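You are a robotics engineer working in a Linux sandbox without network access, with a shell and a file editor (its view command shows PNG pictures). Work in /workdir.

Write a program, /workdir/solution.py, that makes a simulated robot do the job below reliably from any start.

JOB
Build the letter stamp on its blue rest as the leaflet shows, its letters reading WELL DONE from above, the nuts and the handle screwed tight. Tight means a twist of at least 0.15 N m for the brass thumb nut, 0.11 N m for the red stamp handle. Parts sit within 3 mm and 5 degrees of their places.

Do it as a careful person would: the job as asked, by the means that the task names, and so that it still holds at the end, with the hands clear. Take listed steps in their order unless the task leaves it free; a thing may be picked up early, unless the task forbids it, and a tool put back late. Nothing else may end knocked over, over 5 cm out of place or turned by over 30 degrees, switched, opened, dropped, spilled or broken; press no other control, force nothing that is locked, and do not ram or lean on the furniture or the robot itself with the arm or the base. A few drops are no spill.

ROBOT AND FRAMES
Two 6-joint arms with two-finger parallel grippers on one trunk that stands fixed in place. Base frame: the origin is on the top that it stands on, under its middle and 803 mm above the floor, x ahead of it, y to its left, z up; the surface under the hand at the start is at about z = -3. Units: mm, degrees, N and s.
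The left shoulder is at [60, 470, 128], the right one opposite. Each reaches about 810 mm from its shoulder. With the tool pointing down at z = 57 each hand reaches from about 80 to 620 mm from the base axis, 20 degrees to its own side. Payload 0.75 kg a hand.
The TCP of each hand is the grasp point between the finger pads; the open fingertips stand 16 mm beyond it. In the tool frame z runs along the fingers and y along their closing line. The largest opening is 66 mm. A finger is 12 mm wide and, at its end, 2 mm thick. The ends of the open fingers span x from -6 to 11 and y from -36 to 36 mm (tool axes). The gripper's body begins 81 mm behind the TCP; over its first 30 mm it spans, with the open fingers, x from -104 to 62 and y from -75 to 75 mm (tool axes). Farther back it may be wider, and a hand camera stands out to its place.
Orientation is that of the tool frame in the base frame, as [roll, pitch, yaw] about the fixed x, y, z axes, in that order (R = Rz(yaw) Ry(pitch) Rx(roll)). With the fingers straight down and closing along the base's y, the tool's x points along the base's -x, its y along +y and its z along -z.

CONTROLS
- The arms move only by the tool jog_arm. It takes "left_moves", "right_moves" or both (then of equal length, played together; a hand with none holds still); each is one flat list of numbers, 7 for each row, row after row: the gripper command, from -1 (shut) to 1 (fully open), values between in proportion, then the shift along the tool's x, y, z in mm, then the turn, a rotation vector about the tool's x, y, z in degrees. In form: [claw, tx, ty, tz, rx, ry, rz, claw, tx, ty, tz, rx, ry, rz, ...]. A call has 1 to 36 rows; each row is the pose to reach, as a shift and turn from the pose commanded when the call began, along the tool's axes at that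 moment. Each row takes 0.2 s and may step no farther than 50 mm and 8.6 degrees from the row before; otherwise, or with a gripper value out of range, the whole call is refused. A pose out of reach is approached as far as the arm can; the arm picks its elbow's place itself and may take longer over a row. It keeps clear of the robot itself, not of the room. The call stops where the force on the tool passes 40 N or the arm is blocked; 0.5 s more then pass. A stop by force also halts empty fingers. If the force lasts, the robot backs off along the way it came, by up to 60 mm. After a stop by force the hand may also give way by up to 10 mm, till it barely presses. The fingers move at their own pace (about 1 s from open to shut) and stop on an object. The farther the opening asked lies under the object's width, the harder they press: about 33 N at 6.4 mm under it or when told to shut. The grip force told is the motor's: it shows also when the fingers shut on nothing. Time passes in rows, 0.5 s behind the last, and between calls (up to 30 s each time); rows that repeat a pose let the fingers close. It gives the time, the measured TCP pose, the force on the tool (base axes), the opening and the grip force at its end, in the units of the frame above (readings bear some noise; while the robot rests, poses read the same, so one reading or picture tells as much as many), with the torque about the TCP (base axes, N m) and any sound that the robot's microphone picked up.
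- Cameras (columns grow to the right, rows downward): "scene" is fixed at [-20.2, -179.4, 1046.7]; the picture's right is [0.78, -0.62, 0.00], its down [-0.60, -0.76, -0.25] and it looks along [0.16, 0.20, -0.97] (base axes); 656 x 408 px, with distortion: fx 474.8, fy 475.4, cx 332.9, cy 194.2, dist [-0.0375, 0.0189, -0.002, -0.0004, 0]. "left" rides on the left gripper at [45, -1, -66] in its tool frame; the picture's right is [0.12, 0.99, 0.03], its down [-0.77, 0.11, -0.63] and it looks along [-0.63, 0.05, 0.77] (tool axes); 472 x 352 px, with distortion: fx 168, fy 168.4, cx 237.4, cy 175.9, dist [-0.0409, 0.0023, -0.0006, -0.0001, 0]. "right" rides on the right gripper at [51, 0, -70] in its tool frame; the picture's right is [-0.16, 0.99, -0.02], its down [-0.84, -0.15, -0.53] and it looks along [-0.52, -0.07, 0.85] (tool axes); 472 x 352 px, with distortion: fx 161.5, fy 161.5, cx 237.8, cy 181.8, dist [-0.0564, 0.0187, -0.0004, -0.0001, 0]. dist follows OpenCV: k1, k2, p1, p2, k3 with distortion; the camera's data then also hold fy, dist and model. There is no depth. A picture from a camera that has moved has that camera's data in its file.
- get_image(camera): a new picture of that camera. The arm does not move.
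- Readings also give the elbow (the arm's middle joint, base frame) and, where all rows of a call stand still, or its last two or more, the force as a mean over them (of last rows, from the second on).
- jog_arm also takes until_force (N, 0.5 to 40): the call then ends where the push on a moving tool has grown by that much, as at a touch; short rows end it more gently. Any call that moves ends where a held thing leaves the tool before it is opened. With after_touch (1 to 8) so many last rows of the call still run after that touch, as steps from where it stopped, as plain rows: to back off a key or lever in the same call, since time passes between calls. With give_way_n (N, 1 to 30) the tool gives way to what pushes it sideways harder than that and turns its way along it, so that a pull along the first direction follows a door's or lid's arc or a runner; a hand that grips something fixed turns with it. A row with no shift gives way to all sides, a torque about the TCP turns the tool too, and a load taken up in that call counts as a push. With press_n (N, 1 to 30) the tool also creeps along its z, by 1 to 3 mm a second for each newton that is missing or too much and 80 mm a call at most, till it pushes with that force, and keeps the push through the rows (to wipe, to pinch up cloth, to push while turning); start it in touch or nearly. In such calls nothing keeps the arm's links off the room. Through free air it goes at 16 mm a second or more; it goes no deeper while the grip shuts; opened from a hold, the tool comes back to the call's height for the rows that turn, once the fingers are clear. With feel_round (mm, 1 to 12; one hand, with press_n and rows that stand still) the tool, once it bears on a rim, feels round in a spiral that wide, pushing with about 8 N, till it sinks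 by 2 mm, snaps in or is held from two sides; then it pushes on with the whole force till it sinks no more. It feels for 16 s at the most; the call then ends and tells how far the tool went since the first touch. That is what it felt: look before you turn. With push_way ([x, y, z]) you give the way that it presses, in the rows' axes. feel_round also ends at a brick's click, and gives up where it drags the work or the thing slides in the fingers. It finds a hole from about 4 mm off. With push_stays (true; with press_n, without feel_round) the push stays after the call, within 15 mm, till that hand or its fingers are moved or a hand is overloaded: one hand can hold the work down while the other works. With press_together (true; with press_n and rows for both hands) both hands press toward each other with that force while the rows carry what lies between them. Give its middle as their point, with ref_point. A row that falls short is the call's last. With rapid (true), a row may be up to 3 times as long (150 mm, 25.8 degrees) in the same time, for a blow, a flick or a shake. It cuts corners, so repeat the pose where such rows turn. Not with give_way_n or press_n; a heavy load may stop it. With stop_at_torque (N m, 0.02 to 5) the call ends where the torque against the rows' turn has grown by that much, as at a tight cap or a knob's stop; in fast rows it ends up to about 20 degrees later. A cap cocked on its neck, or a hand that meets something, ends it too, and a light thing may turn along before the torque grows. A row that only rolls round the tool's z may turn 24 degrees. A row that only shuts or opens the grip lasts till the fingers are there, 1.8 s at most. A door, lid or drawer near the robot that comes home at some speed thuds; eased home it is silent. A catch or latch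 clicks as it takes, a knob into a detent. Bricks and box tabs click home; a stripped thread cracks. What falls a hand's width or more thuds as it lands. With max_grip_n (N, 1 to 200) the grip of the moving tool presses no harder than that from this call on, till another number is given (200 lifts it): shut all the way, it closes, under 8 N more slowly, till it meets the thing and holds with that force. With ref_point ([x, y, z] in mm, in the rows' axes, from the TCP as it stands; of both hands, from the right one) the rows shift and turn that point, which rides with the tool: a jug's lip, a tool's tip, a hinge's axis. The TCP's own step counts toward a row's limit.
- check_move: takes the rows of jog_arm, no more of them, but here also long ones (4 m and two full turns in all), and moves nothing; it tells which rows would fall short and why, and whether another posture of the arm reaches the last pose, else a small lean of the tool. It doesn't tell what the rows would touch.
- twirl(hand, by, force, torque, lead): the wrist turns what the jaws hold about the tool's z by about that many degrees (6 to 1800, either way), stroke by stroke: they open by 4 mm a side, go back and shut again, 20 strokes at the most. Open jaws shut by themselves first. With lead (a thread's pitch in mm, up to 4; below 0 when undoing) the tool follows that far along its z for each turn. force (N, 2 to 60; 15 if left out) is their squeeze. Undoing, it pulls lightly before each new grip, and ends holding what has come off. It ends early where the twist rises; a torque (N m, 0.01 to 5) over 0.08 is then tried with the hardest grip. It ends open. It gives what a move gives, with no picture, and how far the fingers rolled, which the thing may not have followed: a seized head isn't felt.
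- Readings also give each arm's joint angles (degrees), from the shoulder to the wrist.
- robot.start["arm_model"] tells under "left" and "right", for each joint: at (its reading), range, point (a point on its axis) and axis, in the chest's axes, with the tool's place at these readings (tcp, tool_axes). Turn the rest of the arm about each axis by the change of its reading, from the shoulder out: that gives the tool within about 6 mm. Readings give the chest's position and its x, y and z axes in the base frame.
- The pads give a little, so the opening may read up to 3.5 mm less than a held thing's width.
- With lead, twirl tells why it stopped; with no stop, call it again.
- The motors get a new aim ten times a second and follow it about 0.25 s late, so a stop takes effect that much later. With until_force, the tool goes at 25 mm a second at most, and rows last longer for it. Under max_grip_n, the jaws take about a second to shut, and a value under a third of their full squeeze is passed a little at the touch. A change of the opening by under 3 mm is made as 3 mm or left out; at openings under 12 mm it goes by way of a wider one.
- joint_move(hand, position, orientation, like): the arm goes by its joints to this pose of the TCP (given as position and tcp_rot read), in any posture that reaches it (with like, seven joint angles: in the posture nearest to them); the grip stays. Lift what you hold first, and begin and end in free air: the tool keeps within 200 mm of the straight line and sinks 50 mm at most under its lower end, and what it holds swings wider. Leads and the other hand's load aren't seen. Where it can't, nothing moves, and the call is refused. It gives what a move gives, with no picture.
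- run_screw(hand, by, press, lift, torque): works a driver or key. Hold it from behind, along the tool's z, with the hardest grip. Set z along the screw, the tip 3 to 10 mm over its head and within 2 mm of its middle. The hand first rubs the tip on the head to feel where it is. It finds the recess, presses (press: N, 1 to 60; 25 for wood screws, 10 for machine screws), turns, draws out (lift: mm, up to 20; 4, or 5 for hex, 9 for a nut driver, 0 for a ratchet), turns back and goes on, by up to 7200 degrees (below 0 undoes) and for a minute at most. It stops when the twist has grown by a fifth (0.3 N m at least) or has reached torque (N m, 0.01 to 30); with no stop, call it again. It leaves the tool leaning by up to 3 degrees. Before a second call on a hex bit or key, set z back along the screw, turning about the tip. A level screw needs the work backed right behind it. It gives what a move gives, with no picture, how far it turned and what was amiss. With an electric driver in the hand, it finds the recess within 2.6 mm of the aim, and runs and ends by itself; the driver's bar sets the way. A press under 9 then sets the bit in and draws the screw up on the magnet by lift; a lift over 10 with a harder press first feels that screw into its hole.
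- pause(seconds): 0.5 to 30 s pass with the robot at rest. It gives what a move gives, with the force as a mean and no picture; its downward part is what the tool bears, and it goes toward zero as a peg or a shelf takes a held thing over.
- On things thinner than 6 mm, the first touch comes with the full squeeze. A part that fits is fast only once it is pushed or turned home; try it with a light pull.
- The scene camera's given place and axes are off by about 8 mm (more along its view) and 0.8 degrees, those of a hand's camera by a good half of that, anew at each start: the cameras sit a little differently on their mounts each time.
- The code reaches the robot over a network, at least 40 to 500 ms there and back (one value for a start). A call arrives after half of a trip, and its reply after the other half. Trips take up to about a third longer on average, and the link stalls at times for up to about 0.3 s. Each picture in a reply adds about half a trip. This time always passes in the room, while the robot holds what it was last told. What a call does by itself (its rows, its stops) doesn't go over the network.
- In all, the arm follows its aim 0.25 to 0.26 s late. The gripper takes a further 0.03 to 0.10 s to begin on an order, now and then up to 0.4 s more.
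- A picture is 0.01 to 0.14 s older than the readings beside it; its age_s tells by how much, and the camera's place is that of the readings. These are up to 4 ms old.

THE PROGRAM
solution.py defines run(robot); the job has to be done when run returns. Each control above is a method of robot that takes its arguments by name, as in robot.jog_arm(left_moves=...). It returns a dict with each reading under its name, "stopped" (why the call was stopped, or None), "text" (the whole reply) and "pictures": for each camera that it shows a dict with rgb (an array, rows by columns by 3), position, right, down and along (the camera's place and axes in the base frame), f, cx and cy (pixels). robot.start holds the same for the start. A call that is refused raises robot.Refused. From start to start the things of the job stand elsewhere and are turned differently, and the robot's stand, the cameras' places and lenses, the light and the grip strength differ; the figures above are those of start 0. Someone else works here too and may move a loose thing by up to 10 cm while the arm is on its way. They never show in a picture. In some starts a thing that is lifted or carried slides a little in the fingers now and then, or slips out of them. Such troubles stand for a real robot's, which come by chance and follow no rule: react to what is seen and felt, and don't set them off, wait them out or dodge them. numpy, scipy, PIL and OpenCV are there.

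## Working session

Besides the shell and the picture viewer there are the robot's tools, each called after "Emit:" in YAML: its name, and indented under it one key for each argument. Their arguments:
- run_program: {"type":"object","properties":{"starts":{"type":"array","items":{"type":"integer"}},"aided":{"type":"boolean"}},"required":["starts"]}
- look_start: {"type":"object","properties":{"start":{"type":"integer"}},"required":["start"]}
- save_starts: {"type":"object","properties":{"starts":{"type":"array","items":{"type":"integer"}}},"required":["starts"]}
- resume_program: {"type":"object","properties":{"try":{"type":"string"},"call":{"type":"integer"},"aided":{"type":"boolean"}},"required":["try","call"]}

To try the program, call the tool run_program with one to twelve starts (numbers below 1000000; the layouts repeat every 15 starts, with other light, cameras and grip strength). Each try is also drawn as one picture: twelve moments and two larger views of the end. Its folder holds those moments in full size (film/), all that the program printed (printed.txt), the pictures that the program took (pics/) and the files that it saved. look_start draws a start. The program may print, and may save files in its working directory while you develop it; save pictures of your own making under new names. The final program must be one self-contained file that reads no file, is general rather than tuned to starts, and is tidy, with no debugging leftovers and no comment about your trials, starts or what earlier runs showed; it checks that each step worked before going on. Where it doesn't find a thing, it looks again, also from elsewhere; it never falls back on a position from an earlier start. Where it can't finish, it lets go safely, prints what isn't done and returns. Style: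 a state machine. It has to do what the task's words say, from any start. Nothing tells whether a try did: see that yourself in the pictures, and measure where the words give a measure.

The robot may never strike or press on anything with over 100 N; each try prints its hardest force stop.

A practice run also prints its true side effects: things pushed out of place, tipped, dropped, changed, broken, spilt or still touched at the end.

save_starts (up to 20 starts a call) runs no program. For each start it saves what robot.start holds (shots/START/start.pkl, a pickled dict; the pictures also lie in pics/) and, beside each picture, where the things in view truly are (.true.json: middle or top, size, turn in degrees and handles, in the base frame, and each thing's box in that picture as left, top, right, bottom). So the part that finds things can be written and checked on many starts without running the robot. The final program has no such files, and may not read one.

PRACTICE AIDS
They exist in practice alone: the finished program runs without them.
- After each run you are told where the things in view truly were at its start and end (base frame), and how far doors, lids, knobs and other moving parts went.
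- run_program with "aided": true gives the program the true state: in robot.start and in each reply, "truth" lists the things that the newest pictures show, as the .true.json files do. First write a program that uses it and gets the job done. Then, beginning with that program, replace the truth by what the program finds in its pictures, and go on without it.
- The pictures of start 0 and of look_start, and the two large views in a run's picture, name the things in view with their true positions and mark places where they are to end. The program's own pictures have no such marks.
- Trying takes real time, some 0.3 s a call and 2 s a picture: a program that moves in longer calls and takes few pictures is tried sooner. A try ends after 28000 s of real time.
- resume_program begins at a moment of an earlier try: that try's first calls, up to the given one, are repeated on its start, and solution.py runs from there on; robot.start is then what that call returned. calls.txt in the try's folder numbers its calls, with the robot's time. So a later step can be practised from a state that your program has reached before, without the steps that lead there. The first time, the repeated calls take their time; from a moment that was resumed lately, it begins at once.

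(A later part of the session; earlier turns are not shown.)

```bash
cd /workdir && ls -la . src dev runs && cat src/a_geom.py
```

```text
.:
total 44
drwxr-xr-x  9 agent agent 4096 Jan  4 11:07 .
drwxr-xr-x 22 root  root  4096 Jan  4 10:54 ..
drwxr-xr-x  2 agent agent 4096 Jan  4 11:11 dev
drwxr-xr-x  2 agent agent 4096 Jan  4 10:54 pics
drwxr-xr-x 22 agent agent 4096 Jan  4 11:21 runs
drwxr-xr-x 22 agent agent 4096 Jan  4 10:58 shots
-rw-r--r--  1 agent agent 4737 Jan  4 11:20 solution.py
drwxr-xr-x  2 agent agent 4096 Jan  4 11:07 src
drwxr-xr-x  3 agent agent 4096 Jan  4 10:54 start0
drwxr-xr-x  2 agent agent 4096 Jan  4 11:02 v

dev:
total 152640
drwxr-xr-x 2 agent agent     4096 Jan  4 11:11 .
drwxr-xr-x 9 agent agent     4096 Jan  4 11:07 ..
-rw-r--r-- 1 agent agent     1748 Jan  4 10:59 base0.py
-rw-r--r-- 1 agent agent      715 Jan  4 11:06 crop.py
-rw-r--r-- 1 agent agent     6175 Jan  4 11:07 fit0.py
-rw-r--r-- 1 agent agent     1124 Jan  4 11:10 kin0.py
-rw-r--r-- 1 agent agent 90088278 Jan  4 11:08 m1.pkl
-rw-r--r-- 1 agent agent     1203 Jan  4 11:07 m1.py
-rw-r--r-- 1 agent agent 66155243 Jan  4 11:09 m2.pkl
-rw-r--r-- 1 agent agent     2959 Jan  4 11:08 m2.py
-rw-r--r-- 1 agent agent     1213 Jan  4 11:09 m3.py
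-rw-r--r-- 1 agent agent      670 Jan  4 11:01 mont.py
-rw-r--r-- 1 agent agent     1239 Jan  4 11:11 plot.py
-rw-r--r-- 1 agent agent     3849 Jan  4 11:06 t.py

runs:
total 88
drwxr-xr-x 22 agent agent 4096 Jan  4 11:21 .
drwxr-xr-x  9 agent agent 4096 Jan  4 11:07 ..
drwxr-xr-x  3 agent agent 4096 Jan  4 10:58 002_start1
drwxr-xr-x  4 agent agent 4096 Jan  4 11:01 003_start0
drwxr-xr-x  4 agent agent 4096 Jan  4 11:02 004_start0
drwxr-xr-x  4 agent agent 4096 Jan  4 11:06 005_start0
drwxr-xr-x  4 agent agent 4096 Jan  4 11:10 006_start0
drwxr-xr-x  4 agent agent 4096 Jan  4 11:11 006_start3
drwxr-xr-x  4 agent agent 4096 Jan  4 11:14 007_start3
drwxr-xr-x  4 agent agent 4096 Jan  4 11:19 008_start3
drwxr-xr-x  4 agent agent 4096 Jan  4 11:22 009_start1
drwxr-xr-x  4 agent agent 4096 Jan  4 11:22 009_start12
drwxr-xr-x  4 agent agent 4096 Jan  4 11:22 009_start13
drwxr-xr-x  4 agent agent 4096 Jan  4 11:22 009_start14
drwxr-xr-x  4 agent agent 4096 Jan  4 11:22 009_start2
drwxr-xr-x  4 agent agent 4096 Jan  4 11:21 009_start3
drwxr-xr-x  4 agent agent 4096 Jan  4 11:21 009_start4
drwxr-xr-x  4 agent agent 4096 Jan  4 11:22 009_start5
drwxr-xr-x  4 agent agent 4096 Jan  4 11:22 009_start6
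drwxr-xr-x  4 agent agent 4096 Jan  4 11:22 009_start7
drwxr-xr-x  4 agent agent 4096 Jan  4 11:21 009_start8
drwxr-xr-x  4 agent agent 4096 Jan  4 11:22 009_start9

src:
total 16
drwxr-xr-x 2 agent agent 4096 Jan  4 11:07 .
drwxr-xr-x 9 agent agent 4096 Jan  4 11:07 ..
-rw-r--r-- 1 agent agent 8070 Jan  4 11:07 a_geom.py
import itertools

import cv2
import numpy as np
from scipy import ndimage, optimize
from scipy.spatial.transform import Rotation


# ---------------------------------------------------------------- geometry

def turn(vector):
    """Rotation matrix of a rotation vector in degrees."""
    return cv2.Rodrigues(np.radians(np.asarray(vector, float)))[0]


def turn_of(matrix):
    return Rotation.from_matrix(matrix[:3, :3]).as_rotvec(degrees=True)


def pose(place=(0, 0, 0), rotation=None):
    matrix = np.eye(4)
    matrix[:3, 3] = place
    if rotation is not None:
        matrix[:3, :3] = rotation
    return matrix


def flat(x=0.0, y=0.0, z=0.0, yaw=0.0):
    return pose((x, y, z), turn((0, 0, yaw)))


def nudge(six):
    """The pose for a shift (mm) and a rotation vector (degrees)."""
    return pose(six[:3], turn(six[3:6]))


def six_of(matrix):
    return np.r_[matrix[:3, 3], turn_of(matrix)]


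def inv(matrix):
    return pose(-matrix[:3, :3].T @ matrix[:3, 3], matrix[:3, :3].T)


def apply(matrix, points):
    return np.asarray(points, float) @ matrix[:3, :3].T + matrix[:3, 3]


def yaw_of(matrix):
    return np.degrees(np.arctan2(matrix[1, 0], matrix[0, 0]))


def tilt_of(matrix):
    return np.degrees(np.arccos(np.clip(matrix[2, 2], -1, 1)))


def wrap(angle, period=360.0):
    return (angle + period / 2) % period - period / 2


def norm(vector):
    return np.linalg.norm(vector, axis=-1)


def unit(vector):
    return vector / np.maximum(norm(vector), 1e-9)[..., None]


class Picture:
    """One camera image with its lens; points are given in the camera's axes."""

    def __init__(self, data):
        self.rgb = np.asarray(data["rgb"], np.float32)
        self.height, self.width = self.rgb.shape[:2]
        self.focal = np.array([data["f"], data.get("fy", data["f"])], float)
        self.centre = np.array([data["cx"], data["cy"]], float)
        self.dist = np.array(data.get("dist", np.zeros(5)), float)
        axes = np.array([data["right"], data["down"], data["along"]], float).T
        self.told = pose(data["position"], Rotation.from_matrix(axes).as_matrix())

    def project(self, points):
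        depth = np.maximum(points[..., 2], 1.0)
        x, y = points[..., 0] / depth, points[..., 1] / depth
        k1, k2, p1, p2, k3 = self.dist
        r2 = np.minimum(x * x + y * y, 4.5)
        gain = 1 + r2 * (k1 + r2 * (k2 + r2 * k3))
        u = x * gain + 2 * p1 * x * y + p2 * (r2 + 2 * x * x)
        v = y * gain + p1 * (r2 + 2 * y * y) + 2 * p2 * x * y
        return np.stack([u, v], -1) * self.focal + self.centre

    def rays(self, pixels):
        lens = np.array([[self.focal[0], 0, self.centre[0]], [0, self.focal[1], self.centre[1]], [0, 0, 1]])
        stop = (cv2.TERM_CRITERIA_COUNT, 30, 0)
        pixels = np.asarray(pixels, float).reshape(-1, 1, 2)
        flat_rays = cv2.undistortPointsIter(pixels, lens, self.dist, None, None, stop)[:, 0]
        return np.c_[flat_rays, np.ones(len(flat_rays))]

    def inside(self, pixels, margin=2):
        return ((pixels >= margin) & (pixels <= np.array([self.width, self.height]) - 1 - margin)).all(-1)

    def sample(self, pixels, image=None):
        """Values of the image at a two-dimensional array of pixels."""
        image = self.rgb if image is None else image
        spots = np.clip(pixels, -5, 2000).astype(np.float32)
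        return cv2.remap(image, spots, None, cv2.INTER_CUBIC, borderMode=cv2.BORDER_REPLICATE)


# ------------------------------------------------------------------ shapes

ANY = (0.0, 0.0, 0.0)


def rectangle(length, width, x=0.0, y=0.0):
    return np.array([[1, -1], [1, 1], [-1, 1], [-1, -1]]) * [length / 2, width / 2] + [x, y]


def polygon(diameter, x=0.0, y=0.0, sides=16):
    angles = np.arange(sides) * 2 * np.pi / sides
    return np.c_[np.cos(angles), np.sin(angles)] * diameter / 2 / np.cos(np.pi / sides) + [x, y]


class Shape:
    """Points along a rigid thing's edges, and the convex solids that can hide them.

    An edge point has a direction, the normals of its two faces, and a tint: the mix of
    colours that falls off across its outline (ANY where that is not known).
    """

    def __init__(self, spacing=3.0):
        self.spacing = spacing
        self.rows, self.solids, self.balls = [], [], []

    def edge(self, start, end, face, other, tint, outline_only=False):
        count = max(1, int(norm(end - start) / self.spacing + 0.37))
        for share in (np.arange(count) + 0.8) / (count + 0.6):
            self.rows.append(np.r_[start + share * (end - start), unit(end - start), face, other, tint, outline_only])

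    def prism(self, corners, low, high, tint=ANY, foot=True, creases=True, edges=True):
        up = np.array([0.0, 0, 1])
        sides = np.roll(corners, -1, 0) - corners
        normals = unit(np.c_[sides[:, 1], -sides[:, 0], np.zeros(len(sides))])
        for i, (a, b) in enumerate(zip(corners, np.roll(corners, -1, 0)) if edges else ()):
            self.edge(np.r_[a, high], np.r_[b, high], up, normals[i], tint, not creases)
            self.edge(np.r_[a, low], np.r_[a, high], normals[i - 1], normals[i], tint, not creases or len(corners) > 4)
            if foot:
                self.edge(np.r_[a, low], np.r_[b, low], normals[i], -up, tint, not creases)
        limits = np.r_[(normals[:, :2] * corners).sum(1), high, -low]
        self.solids.append((np.vstack([normals, up, -up]), limits))

    def hole(self, corners, high, tint=ANY):
        for a, b in zip(corners, np.roll(corners, -1, 0)):
            wall = unit(np.array([a[1] - b[1], b[0] - a[0], 0]))
            self.edge(np.r_[b, high], np.r_[a, high], np.array([0.0, 0, 1]), wall, tint)

    def ball(self, height, radii, tint=ANY):
        self.balls.append((np.array([0.0, 0, height]), np.array(radii, float), tint))

    def done(self):
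        self.rows = np.array(self.rows)
        return self

    def seen_from(self, eye):
        """Edge points, their directions and tints, and which of them face the eye.

        Each direction is signed so that the thing lies to its left, seen from the eye.
        """
        points, along, face, other, tint = (self.rows[:, i:i + 3] for i in range(0, 15, 3))
        sight = eye - points
        first, second = (sight * face).sum(1) > 0, (sight * other).sum(1) > 0
        facing = np.where(self.rows[:, 15] > 0, first ^ second, first | second)
        along = along * np.where(first, 1, -1)[:, None]
        plain = first & second & ((face[:, 2] < 0.9) | (tint.sum(1) < 0.9))
        tint = tint * ~plain[:, None]
        for middle, radii, ball_tint in self.balls:
            view = (eye - middle) / radii
            across = unit(np.cross(view, [0.3, 1, 0.1]))
            angles = np.linspace(0, 2 * np.pi, 48, endpoint=False)[:, None]
            ring = np.cos(angles) * across + np.sin(angles) * np.cross(unit(view), across)
            rim = view / (view @ view) + ring * np.sqrt(max(1 - 1 / (view @ view), 0))
            points = np.vstack([points, middle + rim * radii])
            along = np.vstack([along, unit(np.cross(view, ring) * radii)])
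            tint = np.vstack([tint, np.tile(ball_tint, (48, 1))])
            facing = np.r_[facing, np.ones(48, bool)]
        return points, along, tint, facing

    def hides(self, eye, points, grown=-0.1):
        """Which of the points lie behind this shape, grown by so much, seen from the eye."""
        sight = eye - points
        hidden = np.zeros(len(points), bool)
        for normals, limits in self.solids:
            speed = sight @ normals.T + 1e-9
            reach = (limits + grown - points @ normals.T) / speed
            enter = np.where(speed < 0, reach, 0).max(1)
            leave = np.where(speed > 0, reach, 1).min(1)
            hidden |= np.maximum(enter, 0) < leave
        for middle, radii, _ in self.balls:
            start, way = (points - middle) / (radii + grown), sight / (radii + grown)
            share = np.clip(-(start * way).sum(1) / (way * way).sum(1), 0, 1)
            hidden |= norm(start + share[:, None] * way) < 1
        return hidden
```

```bash
cd /workdir && cat dev/fit0.py dev/kin0.py dev/base0.py dev/mont.py dev/crop.py
```

```text
# development: multi-view measurement of the parts
exec(open('/workdir/src/a_geom.py').read())
import pickle
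np.set_printoptions(suppress=True,precision=2,linewidth=200)
WHITE=(0.1,0.3,0.9); BLUE=(-0.8,-0.1,0.6); RED=(0.45,-0.9,0); 
D0=dict(fl=141,fw=54.3,ft=7.8,pitch=18.8,row=29,hole=14,sx=56,sd=5.8,shd=10,shh=10,sh=36.8,
 rl=173,rw=83,rt=5,lz=16,wz=21,lx=52,wx=71.5,wy=28,wt=3.5,
 pl=141,pw=52.8,pt=7.8,ph=7,pd=5.8,psh=15.8,
 bw=16.8,bh=24.4,bhh=10,bs=13,nd=21.5,nh=12.2,nhole=7,hr=15.5,hz=28,hv=13,hn=18,
 ll=190,lw=90,lt=17,lpx=37.6,lpy=47,tl=150,tw=180,tt=8)
def frame(d):
    s=Shape(); s.prism(rectangle(d['fl'],d['fw']),0,d['ft'],WHITE,foot=d.get('feet',True))
    for i in range(4):
        for j in(-.5,.5): s.hole(rectangle(d['hole'],d['hole'],(i-1.5)*d['pitch'],j*d['row']),d['ft'],WHITE)
    for x in(-d['sx'],d['sx']):
        s.prism(polygon(d['shd'],x,sides=12),d['ft'],d['ft']+d['shh'],foot=False); s.prism(polygon(d['sd'],x,sides=12),d['ft']+d['shh'],d['sh'],foot=False)
    return s.done()
def rest(d):
    s=Shape(); s.prism(rectangle(d['rl'],d['rw']),0,d['rt'],BLUE)
    for g in(-1,1):
        s.prism(rectangle(d['wx']-d['lx'],2*d['wy'],g*(d['wx']+d['lx'])/2),d['rt'],d['lz'])
        s.prism(rectangle(d['wt'],2*(d['wy']+d['wt']),g*(d['wx']+d['wt']/2)),d['rt'],d['wz'])
        for e in(-1,1): s.prism(rectangle(d['wx']-d['lx']-.7,d['wt'],g*(d['wx']+d['lx']-.7)/2,e*(d['wy']+d['wt']/2)),d['rt'],d['wz'])
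    return s.done()
def plate(d):
    s=Shape(); s.prism(rectangle(d['pl'],d['pw']),0,d['pt'])
    for x in(-d['sx'],d['sx']): s.hole(polygon(d['ph'],x,sides=12),d['pt'],(.6,.6,.5))
    s.prism(polygon(d['pd'],sides=12),d['pt'],d['psh'],foot=False)
    return s.done()
def block(d):
    s=Shape(); z=d['bh']-d['bhh']; s.prism(rectangle(d['bw'],d['bw']),z,d['bh']); s.prism(rectangle(d['bs'],d['bs']),0,z); return s.done()
def nut(d):
    s=Shape(); s.prism(polygon(d['nd'],sides=10),0,d['nh']); s.hole(polygon(d['nhole'],sides=10),d['nh'],(.7,.7,0)); return s.done()
def handle(d):
    s=Shape(); s.prism(polygon(d['hn']),0,d['hz'],RED); s.ball(d['hz'],(d['hr'],d['hr'],d['hv']),RED); return s.done()
def board(d):
    s=Shape(6); s.prism(rectangle(d['ll'],d['lw']),0,d['lt']); return s.done()
def tray(d):
    s=Shape(6); s.prism(rectangle(d['tl'],d['tw']),0,d['tt']); return s.done()
def edge_points(pic,cam,bodies,mask):
    out=[]
    for i,(sh,T) in enumerate(bodies):
        C=inv(cam)@T; eye=inv(C)[:3,3]
        P,A,tint,ok=sh.seen_from(eye)
        Q=apply(C,P); uv=pic.project(Q); ok=ok&(Q[:,2]>20)&pic.inside(uv,3)&(norm(Q)<330)
        idx=np.flatnonzero(ok); u=uv[idx].round().astype(int); idx=idx[~mask[u[:,1],u[:,0]]]
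        for j,(s2,T2) in enumerate(bodies):
            if len(idx): 
                M=inv(T2)@cam; idx=idx[~s2.hides(M[:3,3],apply(M,Q[idx]))]
        t=unit(pic.project(Q[idx]+0.2*A[idx]@C[:3,:3].T)-uv[idx])
        out.append((np.full(len(idx),i),idx,Q[idx],uv[idx],np.c_[-t[:,1],t[:,0]],tint[idx]))
    return [np.concatenate(x) for x in zip(*out)]
def profiles(pic,uv,n,tint,R):
    o=np.arange(-R-.5,R+.51,.5); t=np.c_[n[:,1],-n[:,0]]
    v=sum(pic.sample(uv[:,None]+o[None,:,None]*n[:,None]+k*t[:,None]) for k in(-1.2,0,1.2))/3
    g=v[:,:-2]-v[:,2:]
    S=np.where((abs(tint).sum(1)>0)[:,None],np.maximum((g*tint[:,None]).sum(2),0),norm(g)*.7)
    return o[1:-1],S
def jac(pic,Q,n):
    J=[];uv=pic.project(Q)
    for k in range(6):
        d=np.zeros(6);d[k]=.01
        J.append(((pic.project(apply(inv(nudge(d)),Q))-uv)*n).sum(1)/.01)
    return np.array(J).T
def peaks(o,S,pred,sig):
    pk=(S[:,1:-1]>=S[:,:-2])&(S[:,1:-1]>S[:,2:])&(S[:,1:-1]>2.5)
    pos=o[1:-1]+.25*(S[:,:-2]-S[:,2:])/np.minimum(S[:,:-2]-2*S[:,1:-1]+S[:,2:],-1e-6)
    sc=pk*np.sqrt(S[:,1:-1])*np.exp(-.5*np.minimum(((pos-pred[:,None])/sig)**2,50)); k=sc.argmax(1); r=np.arange(len(k))
    return np.where(pk[r,k],pos[r,k],99),S[r,k+1]*pk[r,k]
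def fit_cam(pic,cam,bodies,mask,R=22,spread=(4,4,4,3,3,3),piv=None):
    rng=np.random.default_rng(0)
    for R,f in((R,1),(6,.25),(3,0)):
        b,idx,Q,uv,n,tint=edge_points(pic,cam,bodies,mask)
        if len(b)<30: return None
        o,S=profiles(pic,uv,n,tint,R); J=jac(pic,Q,n); d=np.zeros(6)
        if f:
            E=S/(S+6); 
            cov=np.diag(np.array(spread,float)**2)*f*f
            A=np.eye(6); c=np.array([0,0,120.]); A[:3,3:]=np.array([np.cross(c,e) for e in np.eye(3)]).T*np.pi/180
            cov=A@cov@A.T
            for blur in(6,4,3,2,1.5,1):
                X=rng.multivariate_normal(d,cov,3000); EB=ndimage.gaussian_filter1d(ndimage.maximum_filter1d(E,int(blur*f*2+1),axis=1),blur*f+.5,axis=1)
                k=np.clip(np.rint((X@J.T+R)*2).astype(int),0,len(o)-1)
                sc=EB[np.arange(len(b)),k].sum(1); top=X[np.argsort(-sc)[:40]]; d=top.mean(0); cov=np.cov(top.T)*1.5
        for sig in(1.5,1,1,.7,.7):
            m,w=peaks(o,S,J@d,sig); r=m-J@d; w=w/(w+6)*np.maximum(0,1-(r/(2*sig))**2)**2
            d=d+np.linalg.solve(J.T@(J*w[:,None])+1e-3*np.eye(6),J.T@(w*r))
        cam=cam@nudge(d)
    return cam,np.mean(abs(r)<.7),len(b)
def overlay(pic,cam,bodies,mask,z=3):
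    im=cv2.resize((255*np.clip(pic.rgb[...,::-1]/200,0,1)**.8).astype(np.uint8),None,fx=z,fy=z,interpolation=cv2.INTER_CUBIC)
    b,idx,Q,uv,n,tint=edge_points(pic,cam,bodies,mask)
    o,S=profiles(pic,uv,n,tint,3); m,w=peaks(o,S,np.zeros(len(b)),1)
    for u,r in zip(uv,m): cv2.circle(im,tuple(int(x) for x in np.rint((u+.5)*z-.5)),1,(0,255,0) if abs(r)<.7 else (255,0,255),-1)
    return im
def dark_mask(pics):
    m=np.percentile([p.rgb.max(2) for p in pics],80,axis=0)<62
    return cv2.dilate(cv2.morphologyEx(m.astype(np.uint8),cv2.MORPH_CLOSE,np.ones((9,9))),np.ones((7,7)))>0
def tool_of(r,h): return pose(r[h+'_position'],Rotation.from_euler('xyz',r[h+'_tcp_rot'],degrees=True).as_matrix())
def views(path):
    L=pickle.load(open(path,'rb')); last=None; V=[]
    for n,k,r in L:
        if 'left_position' in r: last=r
        if n=='get_image' and k['camera']!='scene':
            h=k['camera']; V.append(dict(h=h,pic=Picture(r['pictures'][h]),tool=tool_of(last,h),q=np.array(last[h+'_joint angles'])[[0,1,3,4,5,6]],w=last[h+'_width']))
    return V
class Kin:
    def __init__(s,m,chest):
        s.idx=[0,1,3,4,5,6]
        s.at=np.array(m['at'])[s.idx]; s.rng=np.array(m['range'])[s.idx]
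        s.pt=np.array(m['point'])[s.idx]+chest; ax=np.array(m['axis'])[s.idx]; s.ax=ax/np.linalg.norm(ax,axis=1)[:,None]
        s.tcp=np.array(m['tcp'])+chest; s.R=Rot.from_matrix(np.array(m['tool_axes']).T).as_matrix()
    def fk(s,q,jac=False):
        R=np.eye(3); t=np.zeros(3); P=[];A=[]
        for a,p,d in zip(s.ax,s.pt,q-s.at):
            P.append(R@p+t);A.append(R@a)
            r=cv2.Rodrigues(a*np.radians(d))[0]; t=t+R@(p-r@p); R=R@r
        p=R@s.tcp+t
        if jac:
            A=np.array(A);P=np.array(P)
            return p,R@s.R,np.vstack([np.cross(A,p-P).T*np.pi/180,A.T]),P
        return p,R@s.R
    def ik(s,p,R,q):
        q=np.array(q,float)
        for i in range(60):
            a,B,J,_=s.fk(q,True); e=np.r_[p-a,rv(R@B.T)*4]; J=J.copy();J[3:]*=4
            if np.linalg.norm(e)<0.002: return q
            d=np.linalg.solve(J.T@J+0.01*np.eye(6),J.T@e); d*=min(1,20/abs(d).max())
            q=np.clip(q+d,s.rng[:,0],s.rng[:,1])
        return None
import numpy as np, pickle, cv2, time
from scipy.spatial.transform import Rotation as Rot
def RPY(r): return Rot.from_euler('xyz',r,degrees=True).as_matrix()
def RV(v): return Rot.from_rotvec(np.array(v,float),degrees=True).as_matrix()
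def rv(R): return Rot.from_matrix(R).as_rotvec(degrees=True)
DOWN=np.diag([-1.,1,-1])
def down(yaw=0): return RV([0,0,yaw])@DOWN
LOG=[]
class Rig:
    def __init__(s,robot):
        s.r=robot; s.last=robot.start
        s.cmd={h:(np.array(s.last[h+'_position'],float),RPY(s.last[h+'_tcp_rot'])) for h in('left','right')}
        s.grip={'left':1.,'right':1.}
        LOG.append(('start',{},robot.start))
    def call(s,name,**k):
        r=getattr(s.r,name)(**k); LOG.append((name,k,r))
        if 'left_position' in r: s.last=r
        return r
    def pose(s,h): return np.array(s.last[h+'_position'],float),RPY(s.last[h+'_tcp_rot'])
    def move(s,h,p,R=None,grip=None,step=30,turn=7,hold=0,**k):
        if grip is not None: s.grip[h]=grip
        p=np.array(p,float)
        p0,R0=s.cmd[h]
        if R is None: R=R0
        d=R0.T@(p-p0); w=rv(R0.T@R)
        n=max(1,int(np.ceil(max(np.linalg.norm(d)/step,np.linalg.norm(w)/turn))))
        n=min(n,36-hold)
        rows=[]
        for i in list(range(1,n+1))+[n]*hold: rows+=[s.grip[h],*(d*i/n),*(w*i/n)]
        r=s.call('jog_arm',**{h+'_moves':[float(x) for x in rows]},**k)
        s.cmd[h]=(p,R)
        q,Q=s.pose(h)
        print(h,'to',p.round(1),'err',(q-p).round(1),rv(Q@R.T).round(1),'F',r[h+'_ft_force'],'stop',r['stopped'],'t',r['clock'],'J',r[h+'_joint angles'])
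        if r['stopped']: s.cmd[h]=(q,Q)
        return r
    def pic(s,c):
        return s.call('get_image',camera=c)
    def save(s,n='log.pkl'): pickle.dump(LOG,open(n,'wb'))
import sys,cv2,numpy as np
# usage: mont.py out cols scale files...
out,cols,sc=sys.argv[1],int(sys.argv[2]),float(sys.argv[3])
ims=[]
for f in sys.argv[4:]:
    im=cv2.imread(f)
    if sc<0: im=im[::-1,::-1]
    im=cv2.resize(im,None,fx=abs(sc),fy=abs(sc),interpolation=cv2.INTER_CUBIC)
    cv2.putText(im,f.split('/')[-1][:-4],(4,14),0,0.5,(255,255,255),1); ims.append(im)
H=max(i.shape[0] for i in ims);W=max(i.shape[1] for i in ims)
ims=[cv2.copyMakeBorder(i,0,H-i.shape[0],0,W-i.shape[1],cv2.BORDER_CONSTANT) for i in ims]
while len(ims)%cols: ims.append(np.zeros_like(ims[0]))
cv2.imwrite(out,np.vstack([np.hstack(ims[i:i+cols]) for i in range(0,len(ims),cols)]))
import sys,cv2,numpy as np
# crop.py out cols size  file:x,y,w ...
out,cols,S=sys.argv[1],int(sys.argv[2]),int(sys.argv[3])
ims=[]
for a in sys.argv[4:]:
    f,b=a.split(':'); x,y,w=map(int,b.split(','))
    im=cv2.imread(f); im=cv2.copyMakeBorder(im,200,200,200,200,cv2.BORDER_CONSTANT)[200+y-w//2:200+y+w//2,200+x-w//2:200+x+w//2].astype(float)
    im=(255*np.clip(im/np.percentile(im,99.5),0,1)**0.8).astype(np.uint8)
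    im=cv2.resize(im,(S,S),interpolation=cv2.INTER_CUBIC)
    cv2.putText(im,f.split('/')[-1][:-4]+' '+b,(4,14),0,0.45,(255,255,255),1); ims.append(im)
while len(ims)%cols: ims.append(np.zeros_like(ims[0]))
cv2.imwrite(out,np.vstack([np.hstack(ims[i:i+cols]) for i in range(0,len(ims),cols)]))
```

```bash
cd /workdir && cat solution.py; cat dev/m3.py; cat dev/plot.py
```

```text
import numpy as np, pickle, cv2, time
from scipy.spatial.transform import Rotation as Rot
def RPY(r): return Rot.from_euler('xyz',r,degrees=True).as_matrix()
def RV(v): return Rot.from_rotvec(np.array(v,float),degrees=True).as_matrix()
def rv(R): return Rot.from_matrix(R).as_rotvec(degrees=True)
DOWN=np.diag([-1.,1,-1])
def down(yaw=0): return RV([0,0,yaw])@DOWN
LOG=[]
class Rig:
    def __init__(s,robot):
        s.r=robot; s.last=robot.start
        s.cmd={h:(np.array(s.last[h+'_position'],float),RPY(s.last[h+'_tcp_rot'])) for h in('left','right')}
        s.grip={'left':1.,'right':1.}
        LOG.append(('start',{},robot.start))
    def call(s,name,**k):
        r=getattr(s.r,name)(**k); LOG.append((name,k,r))
        if 'left_position' in r: s.last=r
        return r
    def pose(s,h): return np.array(s.last[h+'_position'],float),RPY(s.last[h+'_tcp_rot'])
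    def move(s,h,p,R=None,grip=None,step=30,turn=7,hold=0,**k):
        if grip is not None: s.grip[h]=grip
        p=np.array(p,float)
        p0,R0=s.cmd[h]
        if R is None: R=R0
        d=R0.T@(p-p0); w=rv(R0.T@R)
        n=max(1,int(np.ceil(max(np.linalg.norm(d)/step,np.linalg.norm(w)/turn))))
        n=min(n,36-hold)
        rows=[]
        for i in list(range(1,n+1))+[n]*hold: rows+=[s.grip[h],*(d*i/n),*(w*i/n)]
        r=s.call('jog_arm',**{h+'_moves':[float(x) for x in rows]},**k)
        s.cmd[h]=(p,R)
        q,Q=s.pose(h)
        print(h,'to',p.round(1),'err',(q-p).round(1),rv(Q@R.T).round(1),'F',r[h+'_ft_force'],'stop',r['stopped'],'t',r['clock'],'J',r[h+'_joint angles'])
        if r['stopped']: s.cmd[h]=(q,Q)
        return r
    def pic(s,c):
        return s.call('get_image',camera=c)
    def save(s,n='log.pkl'): pickle.dump(LOG,open(n,'wb'))
class Kin:
    def __init__(s,m,chest):
        s.idx=[0,1,3,4,5,6]
        s.at=np.array(m['at'])[s.idx]; s.rng=np.array(m['range'])[s.idx]
        s.pt=np.array(m['point'])[s.idx]+chest; ax=np.array(m['axis'])[s.idx]; s.ax=ax/np.linalg.norm(ax,axis=1)[:,None]
        s.tcp=np.array(m['tcp'])+chest; s.R=Rot.from_matrix(np.array(m['tool_axes']).T).as_matrix()
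    def fk(s,q,jac=False):
        R=np.eye(3); t=np.zeros(3); P=[];A=[]
        for a,p,d in zip(s.ax,s.pt,q-s.at):
            P.append(R@p+t);A.append(R@a)
            r=cv2.Rodrigues(a*np.radians(d))[0]; t=t+R@(p-r@p); R=R@r
        p=R@s.tcp+t
        if jac:
            A=np.array(A);P=np.array(P)
            return p,R@s.R,np.vstack([np.cross(A,p-P).T*np.pi/180,A.T]),P
        return p,R@s.R
    def ik(s,p,R,q):
        q=np.array(q,float)
        for i in range(60):
            a,B,J,_=s.fk(q,True); e=np.r_[p-a,rv(R@B.T)*4]; J=J.copy();J[3:]*=4
            if np.linalg.norm(e)<0.002: return q
            d=np.linalg.solve(J.T@J+0.01*np.eye(6),J.T@e); d*=min(1,20/abs(d).max())
            q=np.clip(q+d,s.rng[:,0],s.rng[:,1])
        return None
def run(robot):
    import io,contextlib
    g=Rig(robot)
    K={h:Kin(robot.start['arm_model'][h],np.array([0,0,128.])) for h in('left','right')}
    def ok(h,p,R):
        q=K[h].ik(np.array(p,float),R,np.array(g.last[h+'_joint angles'])[K[h].idx]); return q is not None and q[2]>20
    def go(h,p,R,pic=True,**k):
        if not ok(h,p,R): print('skip',h,p); return
        with contextlib.redirect_stdout(io.StringIO()): r=g.move(h,p,R,hold=k.pop('hold',1),**k)
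        x=[(a,r[a]) for a in r if 'reach' in a or 'stopped (' in a]
        if x: print(x); raise SystemExit
        if pic: g.pic(h)
    def tilt(yaw,t=0): return RV([0,0,yaw])@RV([0,-t,0])@DOWN
    T={t['name']:t for t in robot.start['truth']}
    def at(t,dx,dy,z):
        y=(t['yaw']+180)%180-90; return np.r_[t['centre'][:2],0]+RV([0,0,y])@[dx,dy,z],y
    rest,frame=T['blue stamp rest'],T['white letter frame']
    b=np.mean([t['centre'] for t in robot.start['truth'] if 'block' in t['name']],0)
    try:
        go('right',[300,-330,120],tilt(0,-5))
        go('right',[310,-330,80],tilt(0,-5),grip=-.4,hold=4)
        go('left',[280,300,120],tilt(0,-5))
        go('left',[280,300,80],tilt(0,-5),grip=-.4,hold=4)
        g.pic('scene')
        g.grip={'left':1,'right':1}
        for t,dx,dy,z,yw,tl in((frame,85,0,140,0,0),(frame,20,0,95,0,0),(frame,10,15,100,90,0),(frame,70,10,90,90,10),(rest,60,0,110,10,0),(rest,45,0,60,0,0),(rest,15,0,65,90,0)):
            p,y=at(t,dx,dy,z); go('right',p,tilt(y+yw,tl))
        go('right',[300,-330,150],tilt(0),False)
        for dx,dy,z,yw,tl in((70,0,130,0,0),(45,0,75,0,0),(10,-30,75,-90,0)):
            go('left',np.r_[b[:2],0]+[dx,dy,z],tilt(yw,tl))
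        for t,dx,dy,z,yw,tl in((rest,60,0,100,-10,0),(rest,15,0,65,-90,0)):
            p,y=at(t,dx,dy,z); go('left',p,tilt(y+yw,tl))
    except SystemExit: pass
    finally:
        g.save()
exec(open('/workdir/dev/fit0.py').read()); exec(open('dev/base0.py').read()); exec(open('dev/kin0.py').read())
V,masks,names,O,D=pickle.load(open('dev/m2.pkl','rb'))
st=pickle.load(open('shots/0/start.pkl','rb'))
for h in('right','left'):
  K=Kin(st['arm_model'][h],np.array([0,0,128.])); W=[v for v in V if v['h']==h]
  for v in W: v['qq']=K.ik(v['tool'][:3,3],v['tool'][:3,:3],v['q'])
  for name,use in(('offs',[1]*6+[1]*6+[0]*4+[0]*6),('offs+sag',[1]*16+[0]*6),('all',[1]*22)):
    def f(x,pr=True):
        x=x*use; r=[]
        for v in W:
            p,R,J,P=K.fk(v['qq'],True); A=J[3:].T
            ms=[(1,(P[1]+P[2])/2,.8),(2,(P[2]+P[4])/2,.7),(4,(P[4]+p)/2,.8)]
            tq=np.array([sum(np.cross(c-P[j],[0,0,-m*9.81e-3])@A[j] for l,c,m in ms if l>=j) for j in(1,2,3,4)])
            q=v['qq']+x[:6]; q[1:5]+=tq*x[12:16]
            T=nudge(x[16:])@pose(*K.fk(q))@nudge(x[6:12])@inv(v['tool'])@v['pic'].told
            r.append(np.r_[T[:3,3]-v['cam'][:3,3],3*turn_of(T@inv(v['cam']))])
        return np.r_[np.ravel(r),x*.1] if pr else np.array(r)/[1,1,1,3,3,3]
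    s=optimize.least_squares(f,np.zeros(22),loss='soft_l1',f_scale=.5); r=f(s.x,False)
    print(h,name,s.x,'rms',r.std(0))
  print(r.T)
import cv2,numpy as np
COL=[(200,0,0),(0,0,220),(0,150,0),(0,140,220),(160,0,160),(0,0,0),(150,150,0)]
def panel(series,title='',W=320,H=220,lines=True,ylim=None):
    im=np.full((H,W,3),255,np.uint8)
    X=np.concatenate([s[0] for s in series]);Y=np.concatenate([s[1] for s in series])
    x0,x1=X.min(),X.max()+1e-9;y0,y1=ylim or (Y.min(),Y.max()+1e-9)
    f=lambda x,y:(int(35+(x-x0)/(x1-x0)*(W-40)),int(H-15-(y-y0)/(y1-y0)*(H-30)))
    st=10**np.floor(np.log10((y1-y0)/2)); st*= 5 if (y1-y0)/st>18 else 2 if (y1-y0)/st>9 else 1
    for y in np.arange(np.ceil(y0/st),np.floor(y1/st)+1)*st:
        cv2.line(im,f(x0,y),f(x1,y),(215,215,215) if abs(y)>1e-9 else (120,120,120)); cv2.putText(im,'%g'%round(y,4),(0,f(x0,y)[1]+3),0,.33,(0,0,0))
    for s,c in zip(series,COL*9):
        P=[f(*p) for p in zip(*s)]
        for p in P: cv2.circle(im,p,1,c,-1)
        if lines: cv2.polylines(im,[np.array(P)],False,c,1,cv2.LINE_AA)
    cv2.putText(im,title,(40,11),0,.4,(0,0,0)); cv2.putText(im,'%.3g .. %.3g'%(x0,x1),(40,H-2),0,.33,(0,0,0)); return im
def sheet(ps,cols,out='/workdir/v/a.png'):
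    while len(ps)%cols: ps.append(np.full_like(ps[0],255))
    cv2.imwrite(out,np.vstack([np.hstack(ps[i:i+cols]) for i in range(0,len(ps),cols)]))
```

```bash
cd /workdir && ls runs/009_start1/pics | head -50; python dev/mont.py v/a.png 4 1 $(ls runs/009_start1/pics/*.png | grep -v scene | tail -16); cat shots/1/pics/*scene.true.json | head -c 3000
```

```text
000_left.json
000_left.png
000_right.json
000_right.png
000_scene.json
000_scene.png
002_right.json
002_right.png
005_right.json
005_right.png
007_left.json
007_left.png
010_left.json
010_left.png
011_scene.json
011_scene.png
013_right.json
013_right.png
015_right.json
015_right.png
018_right.json
018_right.png
020_right.json
020_right.png
023_right.json
023_right.png
025_right.json
025_right.png
028_right.json
028_right.png
032_left.json
032_left.png
034_left.json
034_left.png
037_left.json
037_left.png
039_left.json
039_left.png
042_left.json
042_left.png
{"time_s": 0.0, "things": [{"name": "blue stamp rest", "centre": [217.0, -26.0, 7.0], "size": [178.0, 85.0, 21.0], "yaw": -96.0, "tilt": 0, "foot_top_z": [-4.0, 18.0], "box": [328, 164, 400, 200]}, {"name": "white letter frame", "centre": [77.0, -248.0, 33.0], "size": [145.0, 56.0, 38.0], "yaw": 101.0, "tilt": 0, "foot_top_z": [14.0, 52.0], "box": [426, 212, 489, 247]}, {"name": "red letter block", "centre": [88.0, 172.0, 18.0], "size": [17.0, 17.0, 25.0], "yaw": 8.0, "tilt": 0, "foot_top_z": [5.0, 30.0], "box": [283, 227, 291, 236]}, {"name": "yellow letter block", "centre": [85.0, 210.0, 18.0], "size": [17.0, 17.0, 25.0], "yaw": 95.0, "tilt": 0, "foot_top_z": [5.0, 30.0], "box": [268, 229, 276, 237]}, {"name": "green letter block", "centre": [37.0, 206.0, 18.0], "size": [17.0, 17.0, 25.0], "yaw": 95.0, "tilt": 0, "foot_top_z": [5.0, 30.0], "box": [270, 248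, 278, 257]}, {"name": "green letter block", "centre": [82.0, 249.0, 18.0], "size": [17.0, 17.0, 25.0], "yaw": -173.0, "tilt": 0, "foot_top_z": [5.0, 30.0], "box": [252, 231, 260, 240]}, {"name": "blue letter block", "centre": [78.0, 288.0, 18.0], "size": [17.0, 17.0, 25.0], "yaw": 95.0, "tilt": 0, "foot_top_z": [5.0, 30.0], "box": [236, 233, 245, 242]}, {"name": "orange letter block", "centre": [30.0, 283.0, 18.0], "size": [17.0, 17.0, 25.0], "yaw": 95.0, "tilt": 0, "foot_top_z": [5.0, 30.0], "box": [238, 252, 246, 261]}, {"name": "purple letter block", "centre": [92.0, 133.0, 18.0], "size": [17.0, 17.0, 25.0], "yaw": 179.0, "tilt": 0, "foot_top_z": [5.0, 30.0], "box": [300, 225, 307, 233]}, {"name": "yellow letter block", "centre": [43.0, 129.0, 18.0], "size": [17.0, 17.0, 25.0], "yaw": 178.0, "tilt": 0, "foot_top_z": [5.0, 30.0], "box": [302, 245, 310, 253]}, {"name": "brown back plate", "centre": [156.0, -233.0, 22.0], "size": [145.0, 54.0, 16.0], "yaw": 101.0, "tilt": 0, "foot_top_z": [14.0, 30.0], "box": [418, 183, 479, 216]}, {"name": "brass thumb nut", "centre": [5.0, -203.0, 10.0], "size": [23.0, 22.0, 13.0], "yaw": 5.0, "tilt": 0, "foot_top_z": [4.0, 17.0], "box": [437, 255, 447, 264]}, {"name": "brass thumb nut", "centre": [27.0, -317.0, 10.0], "size": [23.0, 22.0, 13.0], "yaw": 67.0, "tilt": 0, "foot_top_z": [4.0, 17.0], "box": [482, 244, 492, 254]}, {"name": "red stamp handle", "centre": [21.0, -272.0, 25.0], "size": [32.0, 32.0, 43.0], "yaw": 81.0, "tilt": 0, "foot_top_z": [4.0, 47.0], "box": [464, 243, 479, 257]}, {"name": "red ink pad lid", "centre": [446.0, 346.0, 9.0], "handles": [[428.0, 393.0, 9.0]], "moves": "turns", "axis": [-0.07, 1.0, 0.0], "pivot": [477.0, 348.0, 6.0], "now": -0.0, "shut_open": [0.0, 178.0], "box": [200, 92, 238, 116]}, {"name":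 "desk lamp", "centre": [456.0, 589.0, 224.0], "size": [170.0, 374.0, 456.0], "yaw": -86.0, "tilt": 0, "foot_top_z": [-4.0, 452.0], "box": [35, -8, 116, 116]}]}
```

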